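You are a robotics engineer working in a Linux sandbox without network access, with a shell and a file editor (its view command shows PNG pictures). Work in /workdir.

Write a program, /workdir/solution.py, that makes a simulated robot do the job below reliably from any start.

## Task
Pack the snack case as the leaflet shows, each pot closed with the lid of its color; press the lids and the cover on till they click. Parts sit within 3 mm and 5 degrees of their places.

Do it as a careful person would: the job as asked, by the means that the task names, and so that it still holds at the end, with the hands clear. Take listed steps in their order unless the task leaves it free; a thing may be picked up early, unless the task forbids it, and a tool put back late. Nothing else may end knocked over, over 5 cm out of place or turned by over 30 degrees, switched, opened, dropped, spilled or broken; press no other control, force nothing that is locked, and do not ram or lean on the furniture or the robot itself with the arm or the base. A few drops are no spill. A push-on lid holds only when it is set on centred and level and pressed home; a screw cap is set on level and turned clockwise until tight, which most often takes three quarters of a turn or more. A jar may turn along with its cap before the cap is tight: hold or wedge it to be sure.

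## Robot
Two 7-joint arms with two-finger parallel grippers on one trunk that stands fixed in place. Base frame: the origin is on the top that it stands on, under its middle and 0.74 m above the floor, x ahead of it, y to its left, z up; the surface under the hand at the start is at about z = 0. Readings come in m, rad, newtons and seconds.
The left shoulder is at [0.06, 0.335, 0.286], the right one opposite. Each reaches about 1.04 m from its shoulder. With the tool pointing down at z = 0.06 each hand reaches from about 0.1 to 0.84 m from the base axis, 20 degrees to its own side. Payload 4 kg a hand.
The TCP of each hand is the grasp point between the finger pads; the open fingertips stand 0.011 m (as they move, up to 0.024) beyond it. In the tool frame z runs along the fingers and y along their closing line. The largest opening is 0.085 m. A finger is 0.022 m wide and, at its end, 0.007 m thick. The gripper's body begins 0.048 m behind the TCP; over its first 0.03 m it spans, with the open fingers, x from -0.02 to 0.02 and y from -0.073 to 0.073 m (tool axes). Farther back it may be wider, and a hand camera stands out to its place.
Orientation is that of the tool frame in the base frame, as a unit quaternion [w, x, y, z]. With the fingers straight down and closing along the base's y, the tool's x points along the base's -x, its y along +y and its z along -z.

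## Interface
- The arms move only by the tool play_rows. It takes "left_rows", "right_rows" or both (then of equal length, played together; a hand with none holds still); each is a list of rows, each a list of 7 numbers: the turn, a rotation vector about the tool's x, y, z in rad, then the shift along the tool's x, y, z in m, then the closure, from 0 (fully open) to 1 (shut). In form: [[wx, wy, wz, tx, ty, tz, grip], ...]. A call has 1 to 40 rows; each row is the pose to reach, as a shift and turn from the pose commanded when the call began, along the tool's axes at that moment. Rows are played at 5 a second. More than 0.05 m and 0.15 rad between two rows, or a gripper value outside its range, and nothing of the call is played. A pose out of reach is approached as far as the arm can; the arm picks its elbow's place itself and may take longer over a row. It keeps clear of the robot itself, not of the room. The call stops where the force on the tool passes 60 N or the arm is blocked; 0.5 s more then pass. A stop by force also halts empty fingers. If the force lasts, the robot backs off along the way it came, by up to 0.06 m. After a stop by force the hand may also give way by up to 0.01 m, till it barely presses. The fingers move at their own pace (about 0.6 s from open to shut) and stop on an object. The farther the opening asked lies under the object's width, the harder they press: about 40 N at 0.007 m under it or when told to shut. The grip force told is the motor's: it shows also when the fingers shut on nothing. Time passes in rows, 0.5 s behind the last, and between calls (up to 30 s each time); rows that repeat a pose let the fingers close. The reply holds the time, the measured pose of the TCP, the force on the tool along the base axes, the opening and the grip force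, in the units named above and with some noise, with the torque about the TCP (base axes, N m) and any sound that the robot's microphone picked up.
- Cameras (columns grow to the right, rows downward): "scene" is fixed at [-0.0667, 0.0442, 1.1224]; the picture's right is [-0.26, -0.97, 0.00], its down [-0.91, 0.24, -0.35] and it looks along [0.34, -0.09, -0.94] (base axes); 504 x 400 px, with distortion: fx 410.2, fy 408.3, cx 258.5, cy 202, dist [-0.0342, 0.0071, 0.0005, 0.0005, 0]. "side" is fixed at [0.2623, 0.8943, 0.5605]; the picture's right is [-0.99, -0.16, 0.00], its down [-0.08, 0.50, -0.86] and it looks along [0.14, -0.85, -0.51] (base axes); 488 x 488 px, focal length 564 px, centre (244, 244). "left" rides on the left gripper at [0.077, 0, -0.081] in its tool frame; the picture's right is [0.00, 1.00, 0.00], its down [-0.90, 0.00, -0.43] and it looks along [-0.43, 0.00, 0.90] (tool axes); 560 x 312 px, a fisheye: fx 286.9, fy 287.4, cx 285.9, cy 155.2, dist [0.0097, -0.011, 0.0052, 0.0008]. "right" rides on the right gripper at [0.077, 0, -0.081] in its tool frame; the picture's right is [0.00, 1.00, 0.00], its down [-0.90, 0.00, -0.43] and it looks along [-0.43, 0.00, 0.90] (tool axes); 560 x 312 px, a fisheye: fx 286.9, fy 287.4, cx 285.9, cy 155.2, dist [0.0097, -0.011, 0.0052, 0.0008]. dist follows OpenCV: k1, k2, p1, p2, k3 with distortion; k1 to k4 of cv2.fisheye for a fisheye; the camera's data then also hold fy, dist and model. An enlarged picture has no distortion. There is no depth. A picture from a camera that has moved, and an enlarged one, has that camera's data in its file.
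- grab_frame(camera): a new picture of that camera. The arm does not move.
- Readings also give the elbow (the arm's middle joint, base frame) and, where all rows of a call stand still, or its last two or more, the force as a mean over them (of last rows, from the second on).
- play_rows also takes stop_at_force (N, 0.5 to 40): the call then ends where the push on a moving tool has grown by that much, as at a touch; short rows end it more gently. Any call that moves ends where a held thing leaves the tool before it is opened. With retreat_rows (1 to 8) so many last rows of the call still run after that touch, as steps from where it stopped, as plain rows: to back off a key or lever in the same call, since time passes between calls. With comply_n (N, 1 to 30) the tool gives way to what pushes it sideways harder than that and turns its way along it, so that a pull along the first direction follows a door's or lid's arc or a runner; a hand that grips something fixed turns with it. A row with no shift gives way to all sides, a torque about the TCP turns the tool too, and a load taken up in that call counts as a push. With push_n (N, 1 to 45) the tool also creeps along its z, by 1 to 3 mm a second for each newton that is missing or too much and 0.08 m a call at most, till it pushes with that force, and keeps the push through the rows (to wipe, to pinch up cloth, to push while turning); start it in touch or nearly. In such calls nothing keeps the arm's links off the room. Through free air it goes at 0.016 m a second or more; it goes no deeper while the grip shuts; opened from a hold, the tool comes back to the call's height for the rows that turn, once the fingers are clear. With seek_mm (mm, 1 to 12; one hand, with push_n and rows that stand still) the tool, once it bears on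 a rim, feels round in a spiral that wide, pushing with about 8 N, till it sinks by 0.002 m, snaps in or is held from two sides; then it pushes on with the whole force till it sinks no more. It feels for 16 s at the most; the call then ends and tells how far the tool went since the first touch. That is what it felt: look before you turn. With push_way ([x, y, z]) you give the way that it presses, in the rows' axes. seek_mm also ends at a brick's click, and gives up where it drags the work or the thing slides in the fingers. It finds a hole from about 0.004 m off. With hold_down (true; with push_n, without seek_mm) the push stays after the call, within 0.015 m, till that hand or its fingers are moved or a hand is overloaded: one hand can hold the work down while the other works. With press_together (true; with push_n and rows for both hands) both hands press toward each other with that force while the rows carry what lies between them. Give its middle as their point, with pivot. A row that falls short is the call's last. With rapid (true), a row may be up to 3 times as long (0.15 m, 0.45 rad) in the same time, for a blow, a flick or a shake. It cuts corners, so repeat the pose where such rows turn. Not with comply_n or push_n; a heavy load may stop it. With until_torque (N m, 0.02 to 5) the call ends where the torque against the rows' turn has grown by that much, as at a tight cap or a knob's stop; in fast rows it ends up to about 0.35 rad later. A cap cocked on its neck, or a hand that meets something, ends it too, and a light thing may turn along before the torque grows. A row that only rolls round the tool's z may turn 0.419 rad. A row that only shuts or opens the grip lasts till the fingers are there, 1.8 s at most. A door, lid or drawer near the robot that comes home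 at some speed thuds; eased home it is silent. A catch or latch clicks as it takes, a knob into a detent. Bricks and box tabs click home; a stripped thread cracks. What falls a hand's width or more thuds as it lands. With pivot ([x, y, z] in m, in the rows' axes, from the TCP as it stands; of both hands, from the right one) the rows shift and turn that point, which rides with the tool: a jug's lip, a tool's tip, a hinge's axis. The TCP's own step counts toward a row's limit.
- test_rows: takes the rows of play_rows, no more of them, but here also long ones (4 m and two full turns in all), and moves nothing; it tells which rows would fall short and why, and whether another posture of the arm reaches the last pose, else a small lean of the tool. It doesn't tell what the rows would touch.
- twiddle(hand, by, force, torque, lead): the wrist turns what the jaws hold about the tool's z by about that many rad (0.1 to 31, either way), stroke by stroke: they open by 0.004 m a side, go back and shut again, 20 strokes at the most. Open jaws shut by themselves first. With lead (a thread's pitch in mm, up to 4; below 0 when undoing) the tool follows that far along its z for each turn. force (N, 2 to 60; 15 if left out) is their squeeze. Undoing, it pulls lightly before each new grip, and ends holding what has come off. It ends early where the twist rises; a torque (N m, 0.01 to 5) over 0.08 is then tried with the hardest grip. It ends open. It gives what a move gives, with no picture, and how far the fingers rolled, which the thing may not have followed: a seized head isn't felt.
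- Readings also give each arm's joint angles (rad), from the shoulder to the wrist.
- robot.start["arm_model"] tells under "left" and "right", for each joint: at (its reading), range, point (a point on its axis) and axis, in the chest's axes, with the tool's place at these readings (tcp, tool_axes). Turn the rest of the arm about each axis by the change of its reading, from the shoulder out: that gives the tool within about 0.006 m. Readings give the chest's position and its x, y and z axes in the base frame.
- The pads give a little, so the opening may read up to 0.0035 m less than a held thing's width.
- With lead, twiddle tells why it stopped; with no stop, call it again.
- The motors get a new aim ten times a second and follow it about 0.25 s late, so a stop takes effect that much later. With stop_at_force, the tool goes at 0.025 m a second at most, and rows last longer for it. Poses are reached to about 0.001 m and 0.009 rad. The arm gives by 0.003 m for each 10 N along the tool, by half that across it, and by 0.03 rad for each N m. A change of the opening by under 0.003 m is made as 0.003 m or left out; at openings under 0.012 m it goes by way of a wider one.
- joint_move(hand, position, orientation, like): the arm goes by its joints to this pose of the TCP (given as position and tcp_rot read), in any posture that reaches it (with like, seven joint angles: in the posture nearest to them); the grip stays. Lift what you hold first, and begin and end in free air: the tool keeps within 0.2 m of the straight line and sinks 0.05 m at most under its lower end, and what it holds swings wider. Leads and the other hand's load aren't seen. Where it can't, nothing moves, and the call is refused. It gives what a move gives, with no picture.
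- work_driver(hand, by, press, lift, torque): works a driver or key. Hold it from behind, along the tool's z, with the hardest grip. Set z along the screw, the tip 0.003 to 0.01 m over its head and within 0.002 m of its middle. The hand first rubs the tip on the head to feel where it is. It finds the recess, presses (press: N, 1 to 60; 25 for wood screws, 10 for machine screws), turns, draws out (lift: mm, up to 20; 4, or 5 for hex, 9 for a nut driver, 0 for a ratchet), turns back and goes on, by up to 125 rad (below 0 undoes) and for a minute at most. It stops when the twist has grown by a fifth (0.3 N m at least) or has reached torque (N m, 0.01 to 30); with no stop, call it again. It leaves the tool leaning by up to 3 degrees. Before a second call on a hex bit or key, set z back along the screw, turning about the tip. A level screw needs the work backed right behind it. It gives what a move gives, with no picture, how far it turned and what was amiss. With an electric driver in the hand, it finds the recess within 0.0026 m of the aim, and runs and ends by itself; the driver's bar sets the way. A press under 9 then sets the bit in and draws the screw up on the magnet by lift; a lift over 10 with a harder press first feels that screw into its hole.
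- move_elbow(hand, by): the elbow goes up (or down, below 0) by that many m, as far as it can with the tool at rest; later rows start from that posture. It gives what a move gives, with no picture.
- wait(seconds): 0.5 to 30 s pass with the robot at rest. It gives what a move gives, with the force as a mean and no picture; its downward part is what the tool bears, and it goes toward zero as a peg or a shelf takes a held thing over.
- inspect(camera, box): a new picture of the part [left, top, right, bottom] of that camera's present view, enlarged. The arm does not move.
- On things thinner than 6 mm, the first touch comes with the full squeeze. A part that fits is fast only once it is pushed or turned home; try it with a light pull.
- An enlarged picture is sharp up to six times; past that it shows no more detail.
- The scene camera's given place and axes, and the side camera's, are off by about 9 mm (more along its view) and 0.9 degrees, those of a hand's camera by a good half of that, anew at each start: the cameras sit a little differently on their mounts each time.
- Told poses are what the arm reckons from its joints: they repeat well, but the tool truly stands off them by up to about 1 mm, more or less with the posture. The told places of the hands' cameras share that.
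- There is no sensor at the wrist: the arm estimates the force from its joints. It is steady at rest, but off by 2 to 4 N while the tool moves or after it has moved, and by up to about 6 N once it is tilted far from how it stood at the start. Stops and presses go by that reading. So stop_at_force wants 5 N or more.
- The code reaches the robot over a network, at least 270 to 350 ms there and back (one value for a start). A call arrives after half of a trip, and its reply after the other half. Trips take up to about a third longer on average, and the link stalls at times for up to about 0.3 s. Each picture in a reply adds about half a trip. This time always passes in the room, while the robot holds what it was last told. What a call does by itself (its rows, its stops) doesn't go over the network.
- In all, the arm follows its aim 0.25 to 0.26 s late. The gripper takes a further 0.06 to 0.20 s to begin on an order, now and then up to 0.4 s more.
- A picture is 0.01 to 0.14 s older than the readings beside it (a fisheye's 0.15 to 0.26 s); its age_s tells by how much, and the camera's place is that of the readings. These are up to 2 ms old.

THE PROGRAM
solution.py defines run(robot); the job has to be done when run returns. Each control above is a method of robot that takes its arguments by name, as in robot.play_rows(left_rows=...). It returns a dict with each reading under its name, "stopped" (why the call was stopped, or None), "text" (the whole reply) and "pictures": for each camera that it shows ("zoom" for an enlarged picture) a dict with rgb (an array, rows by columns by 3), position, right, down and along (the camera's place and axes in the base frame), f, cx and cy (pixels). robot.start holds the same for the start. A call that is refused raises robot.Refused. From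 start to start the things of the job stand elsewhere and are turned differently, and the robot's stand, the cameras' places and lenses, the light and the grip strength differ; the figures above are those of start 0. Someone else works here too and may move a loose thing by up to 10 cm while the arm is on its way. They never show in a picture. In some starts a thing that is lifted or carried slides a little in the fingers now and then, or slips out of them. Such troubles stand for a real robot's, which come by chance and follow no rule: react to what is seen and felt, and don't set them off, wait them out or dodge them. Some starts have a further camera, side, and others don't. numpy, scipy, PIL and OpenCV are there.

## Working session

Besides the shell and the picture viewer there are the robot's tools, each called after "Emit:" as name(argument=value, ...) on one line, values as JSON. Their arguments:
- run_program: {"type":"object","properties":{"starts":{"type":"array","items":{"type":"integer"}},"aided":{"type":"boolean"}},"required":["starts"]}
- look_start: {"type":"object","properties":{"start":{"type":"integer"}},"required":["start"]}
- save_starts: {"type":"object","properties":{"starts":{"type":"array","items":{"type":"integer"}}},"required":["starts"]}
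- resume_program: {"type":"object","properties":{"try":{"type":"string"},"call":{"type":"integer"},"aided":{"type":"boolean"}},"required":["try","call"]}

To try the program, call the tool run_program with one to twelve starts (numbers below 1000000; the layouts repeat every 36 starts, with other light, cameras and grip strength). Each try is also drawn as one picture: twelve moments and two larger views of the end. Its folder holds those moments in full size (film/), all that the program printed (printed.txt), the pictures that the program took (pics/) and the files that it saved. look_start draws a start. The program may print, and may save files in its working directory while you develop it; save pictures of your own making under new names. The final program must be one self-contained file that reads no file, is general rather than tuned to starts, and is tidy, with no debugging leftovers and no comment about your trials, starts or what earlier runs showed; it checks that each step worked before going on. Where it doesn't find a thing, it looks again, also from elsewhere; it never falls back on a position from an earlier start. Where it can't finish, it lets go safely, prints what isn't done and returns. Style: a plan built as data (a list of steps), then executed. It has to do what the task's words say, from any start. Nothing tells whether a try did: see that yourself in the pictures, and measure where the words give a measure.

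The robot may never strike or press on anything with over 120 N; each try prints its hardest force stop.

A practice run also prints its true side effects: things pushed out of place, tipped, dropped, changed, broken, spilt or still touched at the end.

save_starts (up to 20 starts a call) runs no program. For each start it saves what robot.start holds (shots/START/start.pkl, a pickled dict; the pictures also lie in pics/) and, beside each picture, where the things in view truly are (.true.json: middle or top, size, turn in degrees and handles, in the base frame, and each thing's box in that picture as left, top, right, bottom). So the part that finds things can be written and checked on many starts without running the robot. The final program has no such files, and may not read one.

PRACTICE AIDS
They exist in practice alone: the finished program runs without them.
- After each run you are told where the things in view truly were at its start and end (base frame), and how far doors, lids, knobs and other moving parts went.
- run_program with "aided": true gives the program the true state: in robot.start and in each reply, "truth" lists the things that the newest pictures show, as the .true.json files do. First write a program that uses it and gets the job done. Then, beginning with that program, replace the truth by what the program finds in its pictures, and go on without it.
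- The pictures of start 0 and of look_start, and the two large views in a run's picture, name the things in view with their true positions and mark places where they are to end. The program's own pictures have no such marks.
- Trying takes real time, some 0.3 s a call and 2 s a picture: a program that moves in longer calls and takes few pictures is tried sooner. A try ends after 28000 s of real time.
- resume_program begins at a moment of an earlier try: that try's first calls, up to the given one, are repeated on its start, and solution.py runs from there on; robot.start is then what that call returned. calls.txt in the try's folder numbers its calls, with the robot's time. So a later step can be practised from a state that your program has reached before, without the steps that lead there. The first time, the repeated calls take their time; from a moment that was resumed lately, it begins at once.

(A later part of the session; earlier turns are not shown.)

```bash
cd /workdir && ls && wc -l src/*.py && cat dev/build.sh && cat src/a_base.py src/b_vision.py
```

```text
__pycache__
dev
pics
runs
shots
solution.py
src
start0
  166 src/a_base.py
  442 src/b_vision.py
  319 src/c_arm.py
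  105 src/d_grasp.py
  187 src/e_scene.py
  346 src/f_job.py
 1565 total
#!/bin/bash
# build.sh dev|final
cd /workdir; F="src/a_base.py src/b_vision.py src/c_arm.py src/d_grasp.py src/e_scene.py src/f_job.py"
if [ "$1" = final ]; then cat $F > solution.py; else cat $F dev/tw.py dev/hook.py > solution.py; fi
python3 -m py_compile solution.py && wc -l solution.py
"""Pack the snack case as its leaflet shows.

The plan is a list of steps.  For each step a part is found by its colours, measured
by fitting its outline in the hand cameras, gripped, measured again in the fingers,
set into its seat by feel, and checked in a last picture.

Poses are 4 x 4 matrices in the base frame.  A thing's origin is the middle of its
underside, with x along its long side.  Lengths are in metres, angles in radians.
"""
import contextlib
import functools
import itertools
import math
from dataclasses import dataclass

import cv2
import numpy as np
from scipy import ndimage
from scipy.spatial.transform import Rotation

# ---------------------------------------------------------------------------------
# The things and the plan
# ---------------------------------------------------------------------------------


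@dataclass(frozen=True)
class Thing:
    name: str
    kind: str
    size: tuple
    colour: str
    rounding: float = 0.0   # of its edges


CASE = Thing("snack case", "case", (0.246, 0.166, 0.056), "teal", 0.001)
TRAYS = [Thing("snack tray", "tray", (0.28, 0.28, 0.012), "white", 0.002),
         Thing("divider tray", "tray", (0.28, 0.32, 0.012), "white", 0.002)]
LEAFLET = Thing("leaflet", "leaflet", (0.42, 0.193, 0.265), "white")
COVER = Thing("cover", "cover", (0.253, 0.173, 0.030), "teal", 0.003)
LONG_DIVIDER = Thing("long divider", "divider", (0.238, 0.003, 0.042), "orange")
SHORT_DIVIDERS = [Thing(f"{order} short divider", "divider", (0.158, 0.003, 0.042), "orange")
                  for order in ("first", "second")]
POTS = {colour: Thing(f"{colour} pot", "pot", (0.042, 0.042, 0.036), colour)
        for colour in ("blue", "yellow", "red")}
LIDS = {colour: Thing(f"{colour} lid", "lid", (0.049, 0.049, 0.011), colour) for colour in POTS}
OAT_BITE = Thing("oat bite pack", "pack", (0.054, 0.030, 0.020), "brown", 0.0025)
CRACKERS = Thing("cracker pack", "pack", (0.046, 0.042, 0.030), "green", 0.0025)
RAISINS = Thing("raisin box", "pack", (0.050, 0.036, 0.022), "purple", 0.0006)
DIVIDERS = [LONG_DIVIDER, *SHORT_DIVIDERS]
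SMALL_THINGS = [*POTS.values(), *LIDS.values(), OAT_BITE, CRACKERS, RAISINS]

WALL = 0.003
FLOOR = 0.006        # inside of the case
TRAY_FLOOR = 0.005
RACK_FLOOR = 0.009
CELL = 0.08         # from one short divider to the other
COLUMN, ROW = 0.0804, 0.0404    # from the middle of the case to the middles of the cells
LID_SEAT = 0.029     # underside of a closed lid over the underside of its pot
COVER_SEAT = 0.048   # underside of the closed cover over the underside of the case
LOOSE = 0.002        # a lid or the cover lies this much higher before it clicks
HANDLE = (0.060, 0.016, 0.018)


@dataclass(frozen=True)
class Step:
    """Put a thing on its support: x runs to the robot's right, y away from the label."""
    thing: Thing
    support: Thing
    seat: tuple
    turn: float = 0.0
    clicks: bool = False


PLAN = [
    Step(LONG_DIVIDER, CASE, (0, 0, FLOOR)),
    Step(SHORT_DIVIDERS[0], CASE, (-CELL / 2, 0, FLOOR), math.pi / 2),
    Step(SHORT_DIVIDERS[1], CASE, (CELL / 2, 0, FLOOR), math.pi / 2),
    Step(POTS["blue"], CASE, (COLUMN, ROW, FLOOR)),
    Step(POTS["yellow"], CASE, (0, -ROW, FLOOR)),
    Step(POTS["red"], CASE, (-COLUMN, ROW, FLOOR)),
    Step(LIDS["blue"], POTS["blue"], (0, 0, LID_SEAT), clicks=True),
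    Step(LIDS["yellow"], POTS["yellow"], (0, 0, LID_SEAT), clicks=True),
    Step(LIDS["red"], POTS["red"], (0, 0, LID_SEAT), clicks=True),
    Step(OAT_BITE, CASE, (COLUMN, -ROW, FLOOR)),
    Step(CRACKERS, CASE, (0, ROW, FLOOR)),
    Step(RAISINS, CASE, (-COLUMN, -ROW, FLOOR)),
    Step(COVER, CASE, (0, 0, COVER_SEAT), clicks=True),
]


class Setback(Exception):
    """A move or a check went wrong; the step may be tried again."""


# ---------------------------------------------------------------------------------
# Poses
# ---------------------------------------------------------------------------------

UP = np.array([0.0, 0.0, 1.0])


def pose(position=(0, 0, 0), turn=(0, 0, 0)):
    """A pose from a position and a rotation vector."""
    matrix = np.eye(4)
    matrix[:3, :3] = cv2.Rodrigues(np.asarray(turn, float))[0]
    matrix[:3, 3] = position
    return matrix


def upright(position, yaw=0.0):
    return pose(position, (0, 0, yaw))


def tool_pose(position, yaw=0.0, lean=0.0):
    """Fingers down, the camera trailing the heading `yaw`; a lean over 0 raises the camera."""
    return upright(position, yaw) @ pose(turn=(0, math.pi + lean, 0))


def tool_angles(tool):
    """The yaw and lean of a tool pose."""
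    return math.atan2(-tool[0, 1], tool[1, 1]), math.atan2(tool[2, 0], -tool[2, 2])


def shifted(matrix, shift):
    return pose(shift) @ matrix


def inverse(matrix):
    return np.linalg.inv(matrix)


def apply(matrix, points):
    """Points moved by a pose, or by each of a stack of poses."""
    return np.asarray(points) @ np.swapaxes(matrix[..., :3, :3], -1, -2) + matrix[..., None, :3, 3]


def yaw_of(matrix):
    return math.atan2(matrix[1, 0], matrix[0, 0])


def tilt_of(matrix):
    return math.acos(np.clip(matrix[2, 2], -1, 1))


def turn_of(matrix):
    return Rotation.from_matrix(matrix[:3, :3]).as_rotvec()


def wrap(angle, period=2 * math.pi):
    return (angle + period / 2) % period - period / 2


def distance(one, other):
    """The level distance between two poses."""
    return float(np.linalg.norm(one[:2, 3] - other[:2, 3]))


def same_pose(one, other, shift, turn):
    between = inverse(one) @ other
    return np.linalg.norm(between[:3, 3]) < shift and np.linalg.norm(turn_of(between)) < turn


def unit(vectors):
    return vectors / np.maximum(np.linalg.norm(vectors, axis=-1, keepdims=True), 1e-12)


# ---------------------------------------------------------------------------------
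# Pictures
# ---------------------------------------------------------------------------------

# hue and its half range in degrees, least saturation
COLOURS = {"teal": (176, 20, 0.20), "orange": (27, 12, 0.50), "red": (0, 14, 0.30),
           "yellow": (51, 11, 0.36), "blue": (215, 17, 0.20), "purple": (285, 30, 0.18),
           "brown": (23, 9, 0.42), "green": (100, 36, 0.12)}
WHITE_LEVEL = 0.72


def ramp(values, edge, width):
    """Rises from 0 to 1 around an edge."""
    return np.clip((values - edge) / width + 0.5, 0, 1)


def likeness(rgb, colour):
    """How much each pixel of a white-balanced picture is of a colour, from 0 to 1."""
    hue, saturation, value = np.moveaxis(cv2.cvtColor(rgb, cv2.COLOR_RGB2HSV), -1, 0)
    if colour == "white":
        return ramp(-saturation, -0.13, 0.06) * ramp(value, 0.42, 0.15)
    middle, half_range, least = COLOURS[colour]
    return (ramp(-np.abs(wrap(hue - middle, 360)), -half_range, half_range / 2)
            * ramp(saturation, least, 0.12) * ramp(value, 0.11, 0.06))


def white_balance(pictures):
    """The gains that make the pale, bright things in a camera's pictures white."""
    pixels = np.vstack([picture["rgb"][::3, ::3].reshape(-1, 3) for picture in pictures]) / 255
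    paleness = pixels.min(1) / np.maximum(pixels.max(1), 1e-3)
    bright = pixels.min(1) > np.quantile(pixels.min(1), 0.8)
    return WHITE_LEVEL / np.median(pixels[bright & (paleness >= np.median(paleness[bright]))], axis=0)


def camera_pose(picture):
    axes = np.transpose([picture[key] for key in ("right", "down", "along", "position")])
    return np.vstack([axes, [0, 0, 0, 1]])


class View:
    """A hand camera's picture, with the blocks (pose, half sizes) that stood in its sight."""

    def __init__(self, picture, mount, gains, blocks):
        self.camera = camera_pose(picture) @ mount
        self.focal = np.array([picture["f"], picture.get("fy", picture["f"])])
        self.centre = np.array([picture["cx"], picture["cy"]]) - 0.5
        self.fisheye = picture["dist"] if picture.get("model") == "fisheye" else None
        self.rgb = np.float32(np.minimum(picture["rgb"] * gains / 255, 1))
        self.blocks = blocks

    @property
    def eye(self):
        return self.camera[:3, 3]

    def project(self, points):
        rays = (points - self.eye) @ self.camera[:3, :3]
        if self.fisheye is None:
            return rays[..., :2] / np.maximum(rays[..., 2:], 1e-6) * self.focal + self.centre
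        angle = np.minimum(np.arctan2(np.linalg.norm(rays[..., :2], axis=-1), rays[..., 2]), 1.4)
        radius = angle * np.polyval([*self.fisheye[::-1], 1], angle ** 2)
        return unit(rays[..., :2]) * radius[..., None] * self.focal + self.centre

    def colours(self, points):
        """The colours at which a grid of points is seen."""
        return cv2.remap(self.rgb, np.float32(self.project(points)), None, cv2.INTER_LINEAR,
                         borderMode=cv2.BORDER_REPLICATE)

    def sees(self, points, blocks=()):
        """Which points lie in the picture with no block before them."""
        pixels = self.project(points)
        seen = np.all((pixels > 4) & (pixels < np.array(self.rgb.shape[1::-1]) - 5), axis=-1)
        for where, half in [*self.blocks, *blocks]:
            eye = (self.eye - where[:3, 3]) @ where[:3, :3]
            rays = (points[seen] - self.eye) @ where[:3, :3] + 1e-12
            sides = np.array([(-half - eye) / rays, (half - eye) / rays])
            enter, leave = sides.min(0).max(-1), sides.max(0).min(-1)
            seen[seen] = (enter > leave) | (leave < 0) | (enter > 0.985)
        return seen


def finger_blocks(tool, opening):
    """The fingers and their links."""
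    inner, tip = opening / 2, tip_reach(opening)
    links = [((inner + 0.007, tip), (inner + 0.007, tip - 0.04), 0.012, 0.0075),
             ((inner + 0.006, tip - 0.038), (0.075, -0.076), 0.013, 0.009),
             ((inner + 0.007, tip - 0.04), (0.014, -0.08), 0.019, 0.007)]
    blocks = []
    for (start, end, half_x, half_y), side in itertools.product(links, (-1, 1)):
        start, end = (np.array([0, side * y, z]) for y, z in (start, end))
        where = pose((start + end) / 2, (-math.atan2(*(end - start)[1:]), 0, 0))
        blocks.append((tool @ where, np.array([half_x, half_y, np.linalg.norm(end - start) / 2])))
    return blocks


def body_blocks(tool):
    """A hand's body and its camera."""
    return [(tool @ pose((0, 0, -0.19)), np.array([0.045, 0.045, 0.14])),
            (tool @ pose((0.07, 0, -0.12)), np.array([0.035, 0.05, 0.05]))]


def parts_of(thing):
    """The boxes that a thing is made of: the middle and the half sizes of each."""
    half_x, half_y, half_z = np.array(thing.size) / 2
    if thing.kind in ("case", "tray"):
        wall = WALL / 2 if thing.kind == "case" else WALL
        return [part for side in (-1, 1) for part in (
            ((0, side * (half_y - wall), half_z), (half_x, wall, half_z)),
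            ((side * (half_x - wall), 0, half_z), (wall, half_y, half_z)))]
    if thing.kind == "cover":
        return [((0, 0, 2 * half_z - HANDLE[2] / 2), np.array(HANDLE) / 2)]
    return [((0, 0, half_z), (half_x, half_y, half_z))]


def blocks_of(thing, where):
    """What hides other things; the cover is clear but for its handle."""
    if thing.kind == "leaflet":
        return [(where @ pose((0, 0, thing.size[2] / 2), (math.atan2(*thing.size[:0:-1]), 0, 0)),
                 np.array([thing.size[0], math.hypot(*thing.size[1:]), 0.004]) / 2)]
    if thing.kind in ("pot", "lid"):
        half = np.array(thing.size) / 2 * (0.93, 0.4, 1)
        return [(where @ upright((0, 0, half[2]), turn), half) for turn in np.arange(4) * math.pi / 4]
    return [(where @ pose(middle), np.array(half)) for middle, half in parts_of(thing)]


# ---------------------------------------------------------------------------------
# Outlines
# ---------------------------------------------------------------------------------

# Round things by their sections (radius, height), and the inner edges of their rims.
SECTIONS = {"pot": [(0, 0), (0.019, 0), (0.0211, 0.036), (0, 0.036)],
            "lid": [(0, 0), (0.0245, 0), (0.0246, 0.0101), (0.0232, 0.011), (0, 0.011)]}
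INNER_RIMS = {"pot": (0.0194, 0.036, 1), "lid": (0.0215, 0, -1)}
CASE_CORNER = 0.008
GRAZING = 0.3   # glossy faces seen at a flatter angle mirror what lies behind them


def box_edges(where, half, rounding, margin=0.0):
    """Points along a box's edges, each with its tangent and the normals of its two faces."""
    for axis, *signs in itertools.product(range(3), (-1, 1), (-1, 1)):
        tangent, *normals = np.roll(np.eye(3), -axis, axis=0) * np.array([1, *signs])[:, None]
        span = half[axis] - 2 * rounding - margin
        count = int(np.clip(span / 0.001, 1, 30 + 60 * span))
        for share in (2 * np.arange(count) + 1) / count - 1:
            point = sum(normals) * (half - rounding) + share * span * tangent
            yield [apply(where, [point])[0], *(np.array([tangent, *normals]) @ where[:3, :3].T)]


@functools.lru_cache(maxsize=None)
def edges_of(thing):
    """Points on a thing's edges, their tangents, and the normals of the faces that meet there."""
    half = np.array(thing.size) / 2
    edges = []
    if thing.kind in SECTIONS:
        section = np.array([(radius, 0, height) for radius, height in SECTIONS[thing.kind]])
        normals = unit(np.cross((0, 1, 0), np.diff(section, axis=0)))
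        radius, height, facing = INNER_RIMS[thing.kind]
        corners = [*zip(section[1:-1], normals[:-1], normals[1:]), ((radius, 0, height), facing * UP, facing * UP)]
        for (point, one, other), turn in itertools.product(corners, np.arange(48) * math.pi / 24):
            edges.append(apply(upright((0, 0, 0), turn), [point, (0, 1, 0), one, other]))
    elif thing.kind == "case":
        rim = [(point, tangent, one + other - UP) for point, tangent, one, other
               in box_edges(pose(UP * half[2]), half, thing.rounding, CASE_CORNER) if (one + other)[2] > 0]
        edges = [[point, tangent, UP, out] for point, tangent, out in rim]
        edges += [[point - out * (WALL - 2 * thing.rounding), tangent, UP, -out] for point, tangent, out in rim]
    elif thing.kind == "tray":
        edges = list(box_edges(pose(UP * half[2]), half, thing.rounding))
    else:
        edges = list(box_edges(*blocks_of(thing, np.eye(4))[0], thing.rounding))
    return np.swapaxes(edges, 0, 1)


def outline(thing, where, eye):
    """The edge points that face the eye, their tangents and outward ways, which of them are on
    the contour, and on which side a top face lies (1 outward, -1 inward, 0 on neither)."""
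    points, *ways = edges_of(thing)
    points = apply(where, points)
    tangents, one, other = np.array(ways) @ where[:3, :3].T
    rays = unit(points - eye)
    facing = np.array([-np.sum(normals * rays, axis=1) for normals in (one, other)])
    contour = facing.min(0) < 0
    outward = unit(np.cross(tangents, rays))
    outward *= np.where(np.sum(outward * (one + other), axis=1) < 0, -1, 1)[:, None]
    points = points + thing.rounding * np.where(contour[:, None], outward, unit(one + other))
    shown = (facing.max(0) > GRAZING) & (np.abs(np.sum(tangents * rays, axis=1)) < 0.95)
    if thing is CASE:   # its rim is a smooth bead without creases
        shown &= contour
    top = np.maximum(one[:, 2], other[:, 2]) > 0.9
    top_side = top * np.sign(-np.sum(outward * np.where(one[:, 2:] > other[:, 2:], other, one), axis=1))
    return [table[shown] for table in (points, tangents, outward, contour, top_side)]


@dataclass
class Trace:
    """The edges that pictures show across the points of an outline."""
    points: np.ndarray
    outward: np.ndarray
    pixel: np.ndarray       # the size of a pixel at each point
    offsets: np.ndarray     # of the likeliest edges, for each point
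    weights: np.ndarray

    def slopes(self, pivot):
        """How far each point moves outward for a shift and a turn about the pivot."""
        return np.c_[self.outward, np.cross(self.points - pivot, self.outward)]

    def match(self, moves, width):
        """The offset of the edge that suits each point once it has moved, and how well."""
        widths = np.maximum(width, self.pixel)[:, None]
        suits = self.weights * np.exp(-0.5 * ((self.offsets - moves[:, None]) / widths) ** 2)
        best = suits.argmax(1)[:, None]
        return np.take_along_axis(self.offsets, best, 1)[:, 0], suits.max(1)

    def certainty(self, suits, width):
        """The weights of matches; neighbours share their errors, so each counts for little."""
        return 0.2 * suits / (0.0002 ** 2 + (self.pixel / 2) ** 2 + (width / 4) ** 2)


def trace(view, thing, where, reach, blocks=()):
    """Look for edges within `reach` of a thing's outline."""
    tables = outline(thing, where, view.eye)
    seen = view.sees(tables[0], blocks)
    if seen.sum() < 6:
        return None
    points, tangents, outward, contour, top_side = (table[seen] for table in tables)
    pixel = np.linalg.norm(points - view.eye, axis=1) / view.focal[0]
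    step = np.maximum(pixel, reach / 30)
    count = math.ceil(reach / np.median(step)) + 5
    offsets = step[:, None] * np.arange(-count, count + 1)
    lines = points[:, None] + offsets[..., None] * outward[:, None]
    rgb = sum(view.colours(lines + (tap * pixel[:, None] * tangents)[:, None]) for tap in (-1.5, 0, 1.5)) / 3
    lab = cv2.cvtColor(rgb, cv2.COLOR_RGB2Lab)
    contrast = np.linalg.norm(lab[:, 2:] - lab[:, :-2], axis=-1)
    before, middle, after = contrast[:, 1:-3], contrast[:, 2:-2], contrast[:, 3:-1]
    peak = (middle > before) & (middle >= after)
    offsets = offsets[:, 3:-3] + step[:, None] * (after - before) / np.maximum(2 * (2 * middle - before - after), 1e-6)
    own = likeness(rgb, thing.colour)
    inside, outside = np.maximum(own[:, :-6], own[:, 1:-5]), np.minimum(own[:, 5:-1], own[:, 6:])
    if thing.kind == "pack":
        kinship = np.where(contour[:, None], 0.7 - 0.5 * outside, 0.4)
    else:
        kinship = 0.35 + contour[:, None] * (0.65 * inside * (1 - outside) - 0.25 * outside * (1 - inside))
    if thing.kind in ("case", "divider"):   # their narrow tops catch the light
        lighter = np.tanh((lab[:, 4:-2, 0] - lab[:, 2:-4, 0]) / 3) * top_side[:, None]
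        kinship = np.maximum(kinship + 0.25 * lighter * (1 - inside * (1 - outside)), 0.05)
    weights = peak * kinship * middle ** 2 / (middle ** 2 + 5.0 ** 2)
    best = np.argsort(-weights, axis=1)[:, :6]
    return Trace(points, outward, pixel, *(np.take_along_axis(table, best, 1) for table in (offsets, weights)))


def joined(traces):
    traces = [vars(one).values() for one in traces if one is not None]
    return Trace(*map(np.concatenate, zip(*traces))) if traces else None


# ---------------------------------------------------------------------------------
# Fitting
# ---------------------------------------------------------------------------------


@dataclass
class Sighting:
    where: np.ndarray
    score: float    # the share of the outline that the pictures bear out
    points: int     # of the outline that were in sight


def middle_of(thing, where):
    return apply(where, [UP * thing.size[2] / 2])[0]


def best_on_grid(edges, slopes, reach):
    """The amounts (-1 to 1) of the free motions that bring most points onto an edge."""
    step = max(reach / 9, 0.0008)
    counts = np.minimum(np.abs(slopes).max(0) / step, 9).round().astype(int)
    grid = np.array(list(itertools.product(*[np.arange(-count, count + 1) / max(count, 1) for count in counts])))
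    moves = np.arange(-40, 41) * step / 2
    table = np.array([edges.match(np.full(len(slopes), move), step * 0.8)[1] for move in moves])
    places = np.clip(np.rint(grid @ slopes.T / step * 2).astype(int) + 40, 0, 80)
    scores = table[places, np.arange(len(slopes))].mean(1)
    return grid[np.argmax(scores - 0.015 * np.sum(grid ** 2, axis=1))]


def fit(thing, views, guess, spread, blocks=(), axes=np.eye(3), riders=()):
    """Fit a thing's outline to views, shifting and turning it about `axes` by about `spread` at most."""
    spread = np.array(spread, float)
    motions = (np.kron(np.eye(2), axes) * spread)[:, spread > 0]
    pivot = middle_of(thing, guess)
    widest = spread[:3].max() + spread[3:].max() * max(thing.size) / 2
    amounts, where = np.zeros(motions.shape[1]), guess
    for stage, reach in enumerate((widest + 0.002, 0.002 + widest / 5, 0.002)):
        edges = joined(trace(view, part, where @ place, reach, blocks)
                       for view in views for part, place in [(thing, np.eye(4)), *riders])
        if edges is None:
            return Sighting(guess, 0.0, 0)
        slopes = edges.slopes(middle_of(thing, where)) @ motions
        change = best_on_grid(edges, slopes, reach) if stage == 0 else np.zeros_like(amounts)
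        for width in np.array([1.0, 0.8, 0.6, 0.5]) * max(reach / 6, 0.0008):
            offsets, suits = edges.match(slopes @ change, width)
            weighted = slopes.T * edges.certainty(suits, width)
            change = np.linalg.solve(weighted @ slopes + np.eye(len(change)), weighted @ offsets - amounts)
        amounts = amounts + change
        motion = motions @ amounts
        where = pose(pivot + motion[:3], motion[3:]) @ shifted(guess, -pivot)
    suits = edges.match(slopes @ change, 0.0006)[1]
    thirds = np.digitize(apply(inverse(where), edges.points)[:, 0] / thing.size[0], (-1 / 6, 1 / 6))
    weakest = min([suits[thirds == third].mean() for third in range(3) if np.sum(thirds == third) > 12] + [1])
    return Sighting(where, (suits.mean() + min(weakest, suits.mean())) / 2, len(suits))


def refit(thing, view, guess, spread, blocks, axes=np.eye(3), riders=()):
    """Fit a thing close to where it is expected, unless a pose farther off suits clearly better."""
    near = fit(thing, [view], guess, np.array(spread) * min(1, 0.0025 / max(spread[:3])), blocks, axes, riders)
    far = fit(thing, [view], guess, spread, blocks, axes, riders)
    if thing.kind == "pack" and band_contrast(thing, [view], far.where) < band_contrast(thing, [view], near.where) / 2:
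        return near
    return far if far.score > near.score + 0.04 else near


def calibrate(views, case):
    """How a camera really sits on its hand, from its views of the case; the views are put right."""
    told = [view.camera for view in views]
    spread = np.array([0.02, 0.02, 0.1] + [0.005] * 3 + [0.01] * 3)
    amounts, where = np.zeros(9), case
    for width in (0.008, 0.006, 0.004, 0.003, 0.002, 0.0015, 0.001, 0.0007, 0.0007):
        normal, side = np.diag(spread ** -2.0), -amounts / spread ** 2
        for view in views:
            edges = trace(view, CASE, where, 3 * width)
            if edges is not None:
                offsets, suits = edges.match(np.zeros(len(edges.points)), width)
                slopes = np.c_[edges.slopes(where[:3, 3])[:, [0, 1, 5]],
                               -edges.slopes(view.eye) @ np.kron(np.eye(2), view.camera[:3, :3])]
                weighted = slopes.T * edges.certainty(suits ** 2, width)
                normal, side = normal + weighted @ slopes, side + weighted @ offsets
        amounts = amounts + np.linalg.solve(normal, side)
        where = shifted(case @ upright((0, 0, 0), amounts[2]), (*amounts[:2], 0))
        mount = pose(amounts[3:6], amounts[6:])
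        for view, camera in zip(views, told):
            view.camera = camera @ mount
    return mount, where


# ---------------------------------------------------------------------------------
# Finding
# ---------------------------------------------------------------------------------

MAP_STEP = 0.005
MAP = np.stack(np.meshgrid(np.arange(-0.2, 0.75, MAP_STEP), np.arange(-0.8, 0.8, MAP_STEP), [0.0]), -1)[:, :, 0]


def outside(thing, where, points):
    """How far points lie outside a thing's footprint; below 0 within it."""
    level = upright(where[:3, 3], yaw_of(where))
    return (np.abs(apply(inverse(level), points)[..., :2]) - np.array(thing.size[:2]) / 2).max(-1)


def resting_heights(thing, world, point):
    """The heights at which a thing may stand at a point."""
    if thing.kind in ("case", "tray"):
        return [0.0]
    if thing.kind == "divider":
        return [RACK_FLOOR]
    if outside(CASE, world[CASE], [point])[0] < 0:
        return [FLOOR, FLOOR + LID_SEAT + 2 * LOOSE, COVER_SEAT + LOOSE]
    return [TRAY_FLOOR * any(outside(tray, world[tray], [point])[0] < 0 for tray in TRAYS if tray in world)]


def blocks_in(world, *but):
    return [block for thing, where in world.items() if thing not in but and thing.kind != "tray"
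            for block in blocks_of(thing, where)]


def colour_map(thing, views, world):
    """For each place on the table, how well the views agree that it has a thing's colour."""
    points = MAP + UP * {"cover": 0.028, "tray": 0.008}.get(thing.kind, 0.7 * thing.size[2] + 0.003)
    blocks = blocks_in(world, thing)
    votes, sight = np.zeros(MAP.shape[:2]), np.full(MAP.shape[:2], 1e-6)
    for view in views:
        weight = view.sees(points, blocks) / np.sum((points - view.eye) ** 2, axis=-1)
        votes += weight * likeness(view.colours(points), thing.colour)
        sight += weight
    for other, where in world.items():
        if thing is COVER and other is CASE:
            votes[outside(other, where, MAP) < 0.06] = 0
        elif other.kind == "divider" and thing.colour == "brown":
            votes[outside(other, where, MAP) < (0.025 if where[2, 3] > FLOOR + 0.001 else 0.004)] = 0
        elif other.kind not in ("case", "cover", "pot") and (other.kind == "tray") == (thing.kind == "tray"):
            votes[outside(other, where, MAP) < 0.008] = 0
    return votes / sight


def colour_spots(thing, views, world, area):
    """The poses within an area of the map where a patch of colour has the thing's shape, the best first."""
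    share = colour_map(thing, views, world)
    half = np.maximum(HANDLE[:2] if thing.kind == "cover" else thing.size[:2], 0.012) / 2
    span = math.ceil((np.linalg.norm(half) + 0.015) / MAP_STEP)
    cells = np.stack(np.meshgrid(*[np.arange(-span, span + 1) * MAP_STEP] * 2, [0.0]), -1)[:, :, 0]
    count = 1 if thing.kind in (*SECTIONS, "pack") else round(half[0] / 0.002)
    yaws = np.arange(count) * math.pi / count - math.pi
    matches = []
    for yaw in yaws:
        beyond = (np.abs(apply(upright((0, 0, 0), -yaw), cells)[..., :2]) - half).max(-1)
        within = ramp(-beyond, 0, MAP_STEP)
        around = (beyond > MAP_STEP) & (beyond < 3 * MAP_STEP)
        matches.append(cv2.filter2D(share, -1, within / within.sum() - 0.5 * around / around.sum(),
                                    borderType=cv2.BORDER_CONSTANT))
    best, turned = np.max(matches, axis=0) * area, yaws[np.argmax(matches, axis=0)]
    peaks = (best == ndimage.maximum_filter(best, 7)) & (best > 0.02)
    order = np.argsort(-best[peaks])[:6 if thing.kind == "pack" else 3]
    return [upright(spot, yaw) for spot, yaw in zip(MAP[peaks][order], turned[peaks][order])]


def band_contrast(pack, views, where):
    """How clearly a pack's top shows its print with the band along -y; below 0 the other way round."""
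    strips = np.stack(np.meshgrid(np.linspace(-0.4, 0.4, 9), (-0.42, -0.33, 0.33, 0.42), [1.0]), -1)[:, :, 0]
    points = apply(where, strips * pack.size)
    shares = [likeness(view.colours(points), pack.colour).reshape(2, -1).mean(1)
              for view in views if view.sees(points).mean() > 0.7]
    band, head = np.mean(shares or [(0, 0)], axis=0)
    return band - head if pack is CRACKERS else head - band


def read_print(pack, views, sighting):
    """Turn a pack's pose so that its band lies along -y; without its print it scores nothing."""
    contrast = band_contrast(pack, views, sighting.where)
    return Sighting(sighting.where @ upright((0, 0, 0), math.pi * (contrast < 0)),
                    sighting.score * ramp(abs(contrast), 0.1, 0.2), sighting.points)


def candidates(thing, views, world, area=True):
    """Upright poses in which the views might show a thing, the best first."""
    blocks = blocks_in(world, thing)
    turns = np.arange(6) * math.pi / 6 if thing.kind == "pack" else [0.0]
    turn_spread = 0 if thing.kind in SECTIONS else 0.3 if thing.kind in ("pack", "cover") else 0.06
    found = []
    for spot, turn in itertools.product(colour_spots(thing, views, world, area), turns):
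        place = spot[:3, 3]
        near = sorted((view for view in views if view.sees(place[None] + UP * 0.05, blocks)[0]),
                      key=lambda view: np.linalg.norm(view.eye - place))[:4]
        for height in resting_heights(thing, world, place):
            sighting = fit(thing, near, spot @ upright(UP * height, turn), (0.02, 0.02, 0, 0, 0, turn_spread), blocks)
            found.append(read_print(thing, near, sighting) if thing.kind == "pack" else sighting)
    return sorted(found, key=lambda sighting: -sighting.score)
```

```bash
cd /workdir && cat src/c_arm.py src/d_grasp.py
```

```text
# ---------------------------------------------------------------------------------
# Clearance and reach
# ---------------------------------------------------------------------------------

FULL_OPENING = 0.085
PAD_HALF_WIDTH = 0.011
UPPER_ARM, FOREARM, WRIST_TO_TCP = 0.4208, 0.3143, 0.3095
SHOULDERS = {"left": np.array([0.06, 0.335, 0.286]), "right": np.array([0.06, -0.335, 0.286])}


def prism(x=0.0, y=0.0, half=(0.0, 0.0), radius=0.0, top=0.0, slope=0.0):
    """An upright solid with rounded corners; its top may rise along its y."""
    return [x, y, 0.0, *half, radius, top, slope]


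ROBOT_SOLIDS = [
    prism(radius=0.045, top=0.05),
    prism(-0.008, 0, (0.082, 0.020), 0.004, 0.106),
    prism(-0.06, 0, (0.06, 0.0), 0.018, 0.33, 0.0),
    prism(0.06, 0.335, radius=0.048, top=0.35),
    prism(0.06, -0.335, radius=0.048, top=0.35),
]


def solids_of(thing, where):
    """The prisms that a thing fills, in the base frame."""
    half_x, half_y, height = thing.size[0] / 2, thing.size[1] / 2, thing.size[2]
    if thing.kind in ("case", "tray"):
        wall = 0.0015 if thing.kind == "case" else 0.003
        solids = [prism(0, side * (half_y - wall), (half_x, wall), top=height) for side in (-1, 1)]
        solids += [prism(side * (half_x - wall), 0, (wall, half_y), top=height) for side in (-1, 1)]
    elif thing.kind == "leaflet":
        solids = [prism(half=(half_x, half_y), top=height / 2 + 0.004, slope=height / half_y / 2),
                  prism(0, half_y + 0.5, (2.0, 0.5), top=2.0)]
    elif thing.kind == "cover":
        solids = [prism(half=(half_x, half_y), top=height - HANDLE[2]),
                  prism(half=(HANDLE[0] / 2, HANDLE[1] / 2), top=height)]
    elif thing.kind in ("pot", "lid"):
        solids = [prism(radius=half_x, top=height)]
    else:
        solids = [prism(half=(half_x, half_y), top=height)]
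    solids = np.array(solids)
    level = upright(where[:3, 3], yaw_of(where))
    solids[:, :2] = apply(level, solids[:, :3])[:, :2]
    solids[:, 2] = yaw_of(where)
    solids[:, 6] += where[2, 3]
    return solids


def clearance(balls, tools, solids):
    """For each tool pose, the least gap between its balls (x, y, z, radius) and the solids."""
    points = apply(np.asarray(tools), balls[:, :3])
    gaps = np.full(len(points), 1.0)
    low, high = points.min((0, 1)) - 0.08, points.max((0, 1)) + 0.08
    for x, y, yaw, half_x, half_y, radius, top, slope in solids:
        span = math.hypot(half_x, half_y) + radius
        if not (low[0] - span < x < high[0] + span and low[1] - span < y < high[1] + span):
            continue
        dx, dy = points[..., 0] - x, points[..., 1] - y
        along = dx * math.cos(yaw) + dy * math.sin(yaw)
        across = dy * math.cos(yaw) - dx * math.sin(yaw)
        out_x, out_y = np.abs(along) - half_x, np.abs(across) - half_y
        beside = (np.hypot(np.maximum(out_x, 0), np.maximum(out_y, 0))
                  + np.minimum(np.maximum(out_x, out_y), 0) - radius)
        above = (points[..., 2] - top - slope * across) / math.hypot(1, slope)
        gap = np.maximum(beside, above) if slope else np.where(
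            (beside > 0) & (above > 0), np.hypot(beside, above), np.maximum(beside, above))
        gaps = np.minimum(gaps, (gap - balls[:, 3]).min(-1))
    return gaps


def tip_reach(opening):
    """How far the fingertips stand beyond the TCP; they swing on a four-bar linkage."""
    return math.sqrt(0.0575 ** 2 - (0.037 - (FULL_OPENING - opening) / 2) ** 2) - 0.033


def hand_balls(opening):
    """Balls (x, y, z, radius in the tool frame) that trace the outside of a hand."""
    inner, tip = opening / 2, tip_reach(opening)
    finger = [(inner + 0.002, tip - 0.002, 0.009), (inner + 0.005, tip - 0.002, 0.009),
              (inner + 0.005, tip - 0.012, 0.009), (inner + 0.005, tip - 0.024, 0.009),
              (inner + 0.005, tip - 0.035, 0.009), (inner + 0.011, tip - 0.009, 0.005),
              (inner + 0.011, tip - 0.022, 0.005), (inner + 0.011, tip - 0.035, 0.005)]
    finger += [(inner + out, tip - 0.033 - out / 2, 0.012) for out in np.arange(0.014, 0.03, 0.003)]
    finger += [(y, z, 0.011) for y, z in np.linspace((inner + 0.03, tip - 0.052), (0.066, -0.072), 5)]
    balls = [(along * x, side * y, z, 0.002)
             for y, z, x in finger for side in (-1, 1) for along in (-1, -0.5, 0, 0.5, 1)]
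    balls += [(0, side * 0.018, z, 0.022) for side in (-1, 0, 1) for z in (-0.068, -0.085)]
    balls += [(0, 0, -z, 0.044) for z in np.arange(0.125, 0.3, 0.035)] + [(0, 0, -WRIST_TO_TCP, 0.06)]
    balls += [(-0.042, 0, -0.09, 0.022), (-0.042, 0, -0.11, 0.022), (0.078, 0, -0.095, 0.026)]
    balls += [(0.058, y, -0.15, 0.028) for y in (-0.025, 0, 0.025)]
    return np.array(balls)


def load_balls(thing, grip):
    """Balls that trace the underside of a thing held with the pose `grip` in the tool frame."""
    counts = [max(2, round(side / 0.015)) for side in thing.size[:2]]
    grid = itertools.product(*[np.linspace(-side / 2, side / 2, count)
                               for side, count in zip(thing.size, counts)], [0.0])
    points = apply(grip, np.array(list(grid)))
    return np.c_[points, np.full(len(points), 0.002)]


def posture(hand, tools):
    """The reach to spare, and the twist of the camera from facing the elbow, with the elbow up."""
    tools = np.asarray(tools)
    pointing = tools[:, :3, 2]
    wrist = tools[:, :3, 3] - WRIST_TO_TCP * pointing - SHOULDERS[hand]
    span = np.linalg.norm(wrist, axis=1)
    line = unit(wrist)
    ahead = (UPPER_ARM ** 2 - FOREARM ** 2 + span ** 2) / (2 * span)
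    rise = np.sqrt(np.maximum(UPPER_ARM ** 2 - ahead ** 2, 0))
    elbow = ahead[:, None] * line + rise[:, None] * unit(UP - line[:, 2:] * line)
    forearm = unit(wrist - elbow)
    aligned = np.sum(forearm * pointing, axis=1)
    back = unit(aligned[:, None] * pointing - forearm)
    twist = np.arctan2(np.sum(back * tools[:, :3, 1], axis=1), np.sum(back * tools[:, :3, 0], axis=1))
    bend = np.arccos(np.clip(aligned, -1, 1))
    outward = -np.sum(back[:, :2] * unit(wrist[:, :2]), axis=1)
    elbow_out = np.sum(elbow[:, :2] * unit(wrist[:, :2]), axis=1)
    spare = np.min([span - 0.248, 0.728 - span, np.linalg.norm(wrist[:, :2], axis=1) - 0.12,
                    elbow_out - 0.03, (bend - 0.25) / 4, (2.0 - bend) / 4, outward / 4], axis=0)
    return spare, twist % (2 * math.pi)


# ---------------------------------------------------------------------------------
# Moving the arms
# ---------------------------------------------------------------------------------

DEAD_TWIST = 0.12    # the last joint's ends lie this near to a twist of 0 and of a full turn
TRAVEL_GAP = 0.008
ZOOM_BOX = [146, 0, 426, 280]


class Arm:
    """One arm: its readings, and checked moves of its tool."""

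    def __init__(self, robot, hand):
        self.robot, self.hand = robot, hand
        self.reply = robot.start
        self.aim = self.tool
        self.opening = min(self.width, FULL_OPENING)
        self.load = None
        self.grip = None
        self.clicks = 0
        self.camera = inverse(self.tool) @ camera_pose(robot.start["pictures"][hand])
        self.mount = np.eye(4)      # how far the camera sits off its told place
        self.gains = np.ones(3)
        side = 1 if hand == "left" else -1
        self.rest = tool_pose((0.25, side * 0.68, 0.25), -side * math.pi / 2)

    def read(self, name):
        return self.reply[f"{self.hand}_{name}"]

    @property
    def tool(self):
        w, x, y, z = self.read("tcp_rot")
        return pose(self.read("position"), Rotation.from_quat([x, y, z, w]).as_rotvec())

    @property
    def width(self):
        return self.read("grip_width")

    @property
    def twist(self):
        """The twist as `posture` has it, on the turn that the last joint is on."""
        joint = self.read("joint angles")[6]
        rough = math.pi - joint if self.hand == "left" else math.pi + joint
        return rough + wrap(posture(self.hand, [self.tool])[1][0] - rough)

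    @property
    def held(self):
        """Where the load is."""
        return self.tool @ self.grip

    def holds(self):
        """Whether the load still keeps the fingers apart."""
        return self.opening + 0.0015 < self.width < grip_width(self.load) + 0.003

    def picture(self, zoom=False):
        """A picture from the hand's camera, its place made to agree with the tool's reading."""
        if zoom:
            picture = self.robot.inspect(camera=self.hand, box=ZOOM_BOX)["pictures"]["zoom"]
        else:
            picture = self.robot.grab_frame(camera=self.hand)["pictures"][self.hand]
        told = camera_pose(picture) @ inverse(self.camera)
        return {**picture, "position": picture["position"] + (self.tool - told)[:3, 3]}

    def look(self, zoom=False):
        return View(self.picture(zoom), self.mount, self.gains, finger_blocks(self.tool, self.width))

    def solids(self):
        """The room that the other arm has to leave to this hand, its forearm and its load."""
        tcp, camera, wrist = apply(self.tool, [(0, 0, 0), self.camera[:3, 3], (0, 0, -WRIST_TO_TCP)])
        spots = [(tcp, 0.085), (camera, 0.055)]
        spots += [(spot, 0.08) for spot in np.linspace(wrist, self.read("elbow"), 4)[:3]]
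        solids = [prism(*spot[:2], radius=radius, top=1.0) for spot, radius in spots]
        return solids if self.load is None else np.vstack([solids, solids_of(self.load, self.held)])

    def rows(self, tools):
        """Tool poses as rows, with the turn running on past half a circle."""
        closure = float(np.clip(1 - self.opening / FULL_OPENING, 0, 1))
        rows, last = [], np.zeros(3)
        for relative in inverse(self.aim) @ np.asarray(tools):
            turn = turn_of(relative)
            last = min(turn, turn - 2 * math.pi * unit(turn), key=lambda way: np.linalg.norm(way - last))
            rows.append([*last.tolist(), *relative[:3, 3].tolist(), closure])
        return {f"{self.hand}_rows": rows}

    def play(self, tools, **options):
        """Play tool poses as rows, 40 to a call; tells whether all of them were played."""
        for first in range(0, len(tools), 40):
            part = tools[first:first + 40]
            self.reply = self.robot.play_rows(**self.rows(part), **options)
            self.aim = self.tool
            self.clicks += "snap" in self.reply["text"]
            if self.reply["stopped"] or "out of reach" in self.reply["text"]:
                return False
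            error = inverse(self.tool) @ part[-1]
            if np.linalg.norm(error[:3, 3]) < 0.002 and "push_n" not in options:
                self.aim = self.tool @ pose(error[:3, 3] / 2, turn_of(error) / 2)
        return True

    def can_follow(self, path):
        """Ask the robot whether it could follow a path from where it is."""
        rows = paced([self.tool, *path], 0.06, 0.35)
        picks = np.unique(np.linspace(0, len(rows) - 1, 40).round().astype(int))
        try:
            reply = self.robot.test_rows(**self.rows([rows[index] for index in picks]))
        except self.robot.Refused:
            return False
        return "fall short" not in reply["text"]

    def routes(self, start, twist, goal, solids, balls):
        """Clear paths in reach, the shortest first, each with the twist that it ends on."""
        (yaw, lean), (goal_yaw, goal_lean) = tool_angles(start), tool_angles(goal)
        end_twist = posture(self.hand, [goal])[1][0]
        heading = [math.atan2(*(apply(end, [[0, 0, -WRIST_TO_TCP]])[0] - SHOULDERS[self.hand])[1::-1])
                   for end in (start, goal)]
        rough = end_twist - twist + heading[1] - heading[0]
        turn = rough + wrap(goal_yaw - yaw - rough)
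        chord = goal[:3, 3] - start[:3, 3]
        aside = unit(np.cross(chord, UP)) if distance(start, goal) > 0.01 else np.array([1.0, 0, 0])
        top = max(start[2, 3], goal[2, 3])
        shapes = sorted(itertools.product((0, 0.05, 0.11, 0.18), (0, 0.06, -0.06, 0.13, -0.13, 0.22, -0.22)),
                        key=lambda shape: 2 * shape[0] + abs(shape[1]))
        need = min(TRAVEL_GAP, clearance(balls, [start, goal], solids).min() - 0.001)
        least = min(0.0, posture(self.hand, [start])[0][0] - 0.002)
        for (lift, bulge), level in itertools.product(shapes, (False, True)):
            if lift and not level:
                continue
            ends = [end[:3, 3] + level * UP * (top + lift - end[2, 3]) for end in (start, goal)]
            path = [tool_pose(ends[0] + share * (ends[1] - ends[0]) + aside * bulge * math.sin(math.pi * share),
                              yaw + share * turn, lean + share * (goal_lean - lean))
                    for share in np.linspace(0, 1, 21)] + [goal]
            spare, twists = posture(self.hand, [start, *path])
            twists = np.unwrap(twists)
            twists += twist - twists[0]
            inside = max(math.pi - DEAD_TWIST, abs(twist - math.pi) + 0.1)
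            if (spare.min() >= least and np.abs(twists - math.pi).max() <= inside
                    and clearance(balls, path, solids).min() >= need):
                yield path, twists[-1]

    def balls(self):
        balls = hand_balls(max(self.opening, self.width))
        return balls if self.load is None else np.vstack([balls, load_balls(self.load, self.grip)])

    def route(self, goal, solids, then=()):
        """A path to the goal that the robot confirms, with the poses `then` after it; or None."""
        for path, _ in itertools.islice(self.routes(self.tool, self.twist, goal, solids, self.balls()), 4):
            if self.can_follow([*path, *then]):
                return path
        return None

    def follow(self, path):
        step, turn = (0.045, 0.14) if self.load is None else (0.03, 0.12)
        if not self.play(paced([self.tool, *path], step, turn, eased=True) + [path[-1]]):
            raise Setback(f"the {self.hand} arm was held up on its way")

    def travel(self, goal, solids):
        path = self.route(goal, solids)
        if path is None:
            raise Setback(f"the {self.hand} arm has no clear way")
        self.follow(path)

    def glide(self, goal, step=0.02, **options):
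        """Go straight to the goal; tells whether the tool got there."""
        return self.play(paced([self.tool, goal], step, 0.1), **options)

    def settle(self, goal):
        """Take up what the joints left of the way to the goal."""
        for _ in range(3):
            if same_pose(self.tool, goal, 0.0004, 0.004):
                break
            self.play(paced([self.tool, goal], 0.01, 0.05) + [goal])

    def set_opening(self, opening):
        self.opening = opening
        self.play([self.tool] * 2)


def paced(path, step, turn, eased=False):
    """Rows along a path that lie at most `step` and `turn` apart."""
    path = np.asarray(path)
    turns = Rotation.from_matrix(np.swapaxes(path[:-1, :3, :3], 1, 2) @ path[1:, :3, :3]).as_rotvec()
    shifts = np.diff(path[:, :3, 3], axis=0)
    efforts = np.maximum(np.linalg.norm(shifts, axis=1) / step, np.linalg.norm(turns, axis=1) / turn)
    marks = np.r_[0, np.cumsum(efforts + 1e-9)]
    paces = np.ones(math.ceil(marks[-1]))
    if eased:
        paces = np.r_[0.3, 0.7, paces[1:], 0.7, 0.3]
    rows = []
    for mark in np.cumsum(paces) / paces.sum() * marks[-1]:
        leg = min(np.searchsorted(marks, mark) - 1, len(shifts) - 1)
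        share = (mark - marks[leg]) / (marks[leg + 1] - marks[leg])
        rows.append(shifted(path[leg] @ pose(turn=turns[leg] * share), shifts[leg] * share))
    return rows


# ---------------------------------------------------------------------------------
# Choosing a grip
# ---------------------------------------------------------------------------------

HOVER = 0.075        # a hand looks at a thing from this far over its grip
LEANS = (0.0, 0.17, -0.17, 0.35, -0.35, 0.52, -0.52, 0.65, 0.8)


@dataclass(frozen=True)
class Style:
    """How a kind of thing is handled."""
    depths: tuple       # heights of the fingertips over its underside, the best first
    gaps: tuple         # open on each side of it: to take it; to leave it, or where room is short
    squeeze: float      # opening asked under its width
    lean_cost: float
    carry: float        # height of its underside on the way
    clear: float        # this far over its seat, it touches nothing
    watched: bool = False   # the other hand's camera has to see it in the fingers


STYLES = {
    "divider": Style((0.018, 0.022), (0.008, 0.005), 0.008, 1.0, 0.095, 0.056, watched=True),
    "pot": Style((0.012, 0.015, 0.018, 0.022), (0.004, 0.002), 0.008, 4.0, 0.074, 0.006),
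    "lid": Style((0.0015,), (0.004, 0.002), 0.008, 8.0, 0.095, 0.012),
    "pack": Style((0.004, 0.007, 0.010, 0.013, 0.016), (0.004, 0.002), 0.007, 4.0, 0.074, 0.006),
    "cover": Style((0.014,), (0.008, 0.005), 0.008, 8.0, 0.090, 0.015, watched=True),
}
BRITTLE_SQUEEZE = 0.0055


@dataclass
class Grasp:
    hand: str
    grip: np.ndarray    # the thing's pose in the tool frame
    seat: np.ndarray    # the pose that the thing is to be brought to
    cost: float


def grip_width(thing):
    return HANDLE[1] if thing.kind == "cover" else thing.size[1]


def grip_shapes(thing):
    """The ways to hold a thing: its poses in the tool frame, each with a cost."""
    style, width = STYLES[thing.kind], grip_width(thing)
    yaws = np.arange(24) * math.pi / 12 if thing.kind in ("pot", "lid") else (0, math.pi)
    shifts = {0.0: 0.0}
    if thing.kind == "divider":
        shifts = {shift: 40 * abs(shift) for shift in np.arange(-6, 7) * 0.01}
    for yaw, lean, shift, (rank, depth) in itertools.product(yaws, LEANS, shifts, enumerate(style.depths)):
        overlap = thing.size[2] - depth
        if overlap < 0.007:
            continue
        low_corner = (math.copysign(PAD_HALF_WIDTH, -lean) if lean else 0, 0, tip_reach(width))
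        bite = min(PAD_HALF_WIDTH * math.cos(lean), 0.3 * overlap / max(abs(math.tan(lean)), 1e-9))
        corner_x = math.copysign(bite, lean) if lean else 0
        tool = upright((shift, 0, depth), yaw) @ tool_pose((corner_x, 0, 0), 0, lean) @ pose(-np.array(low_corner))
        yield inverse(tool), style.lean_cost * abs(lean) + 0.5 * (lean < 0) + shifts[shift] + 0.4 * rank


def ease(hand, tools, balls, solids):
    """What it costs a hand to work at these poses; infinite where it cannot."""
    tools = np.asarray(tools)
    spare, twist = posture(hand, tools)
    spare = np.minimum(spare, posture(hand, shifted(tools, UP * HOVER))[0])
    from_end = math.pi - np.abs(twist - math.pi)
    costs = np.full(len(tools), np.inf)
    able = (spare > 0.003) & (from_end > DEAD_TWIST + 0.08)
    if able.any():
        gap = clearance(balls, tools[able], solids)
        body_gap = clearance(balls, tools[able], ROBOT_SOLIDS)
        cost = (400 * np.maximum(0.004 - gap, 0) + 20 * np.maximum(0.02 - gap, 0)
                + 60 * np.maximum(0.025 - body_gap, 0) + 30 * np.maximum(0.025 - spare[able], 0)
                + np.maximum(0.7 - from_end[able], 0))
        costs[able] = np.where((gap > 0.0005) & (body_gap > 0.003), cost, np.inf)
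    return costs


def grasps(thing, where, seats, solids, gap):
    """All ways for either hand to bring a thing to one of the seats, the best first."""
    grips, shape_costs = map(np.array, zip(*grip_shapes(thing)))
    width = grip_width(thing)
    taking, leaving = (hand_balls(width + 2 * room) for room in (gap, STYLES[thing.kind].gaps[1]))
    taking = np.vstack([taking, hand_balls(width + 0.001)])
    found = []
    for hand in SHOULDERS:
        costs = shape_costs + ease(hand, where @ inverse(grips), taking, solids)
        able = np.flatnonzero(np.isfinite(costs))
        if len(able) == 0:
            continue
        setting = np.array([ease(hand, seat @ inverse(grips[able]), leaving, solids) + cost
                            for seat, cost in seats])
        for index, best, cost in zip(able, setting.argmin(0), setting.min(0)):
            if np.isfinite(cost):
                found.append(Grasp(hand, grips[index], seats[best][0], costs[index] + cost))
    return sorted(found, key=lambda grasp: grasp.cost)


def equal_seats(thing, seat):
    """The poses that count as a seat, each with a cost."""
    if thing.kind in ("pot", "lid"):
        return [(seat @ upright((0, 0, 0), turn), 0.0) for turn in np.arange(24) * math.pi / 12]
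    return [(seat, 0.0), (seat @ upright((0, 0, 0), math.pi), 0.3 * (thing.kind == "pack"))]
```

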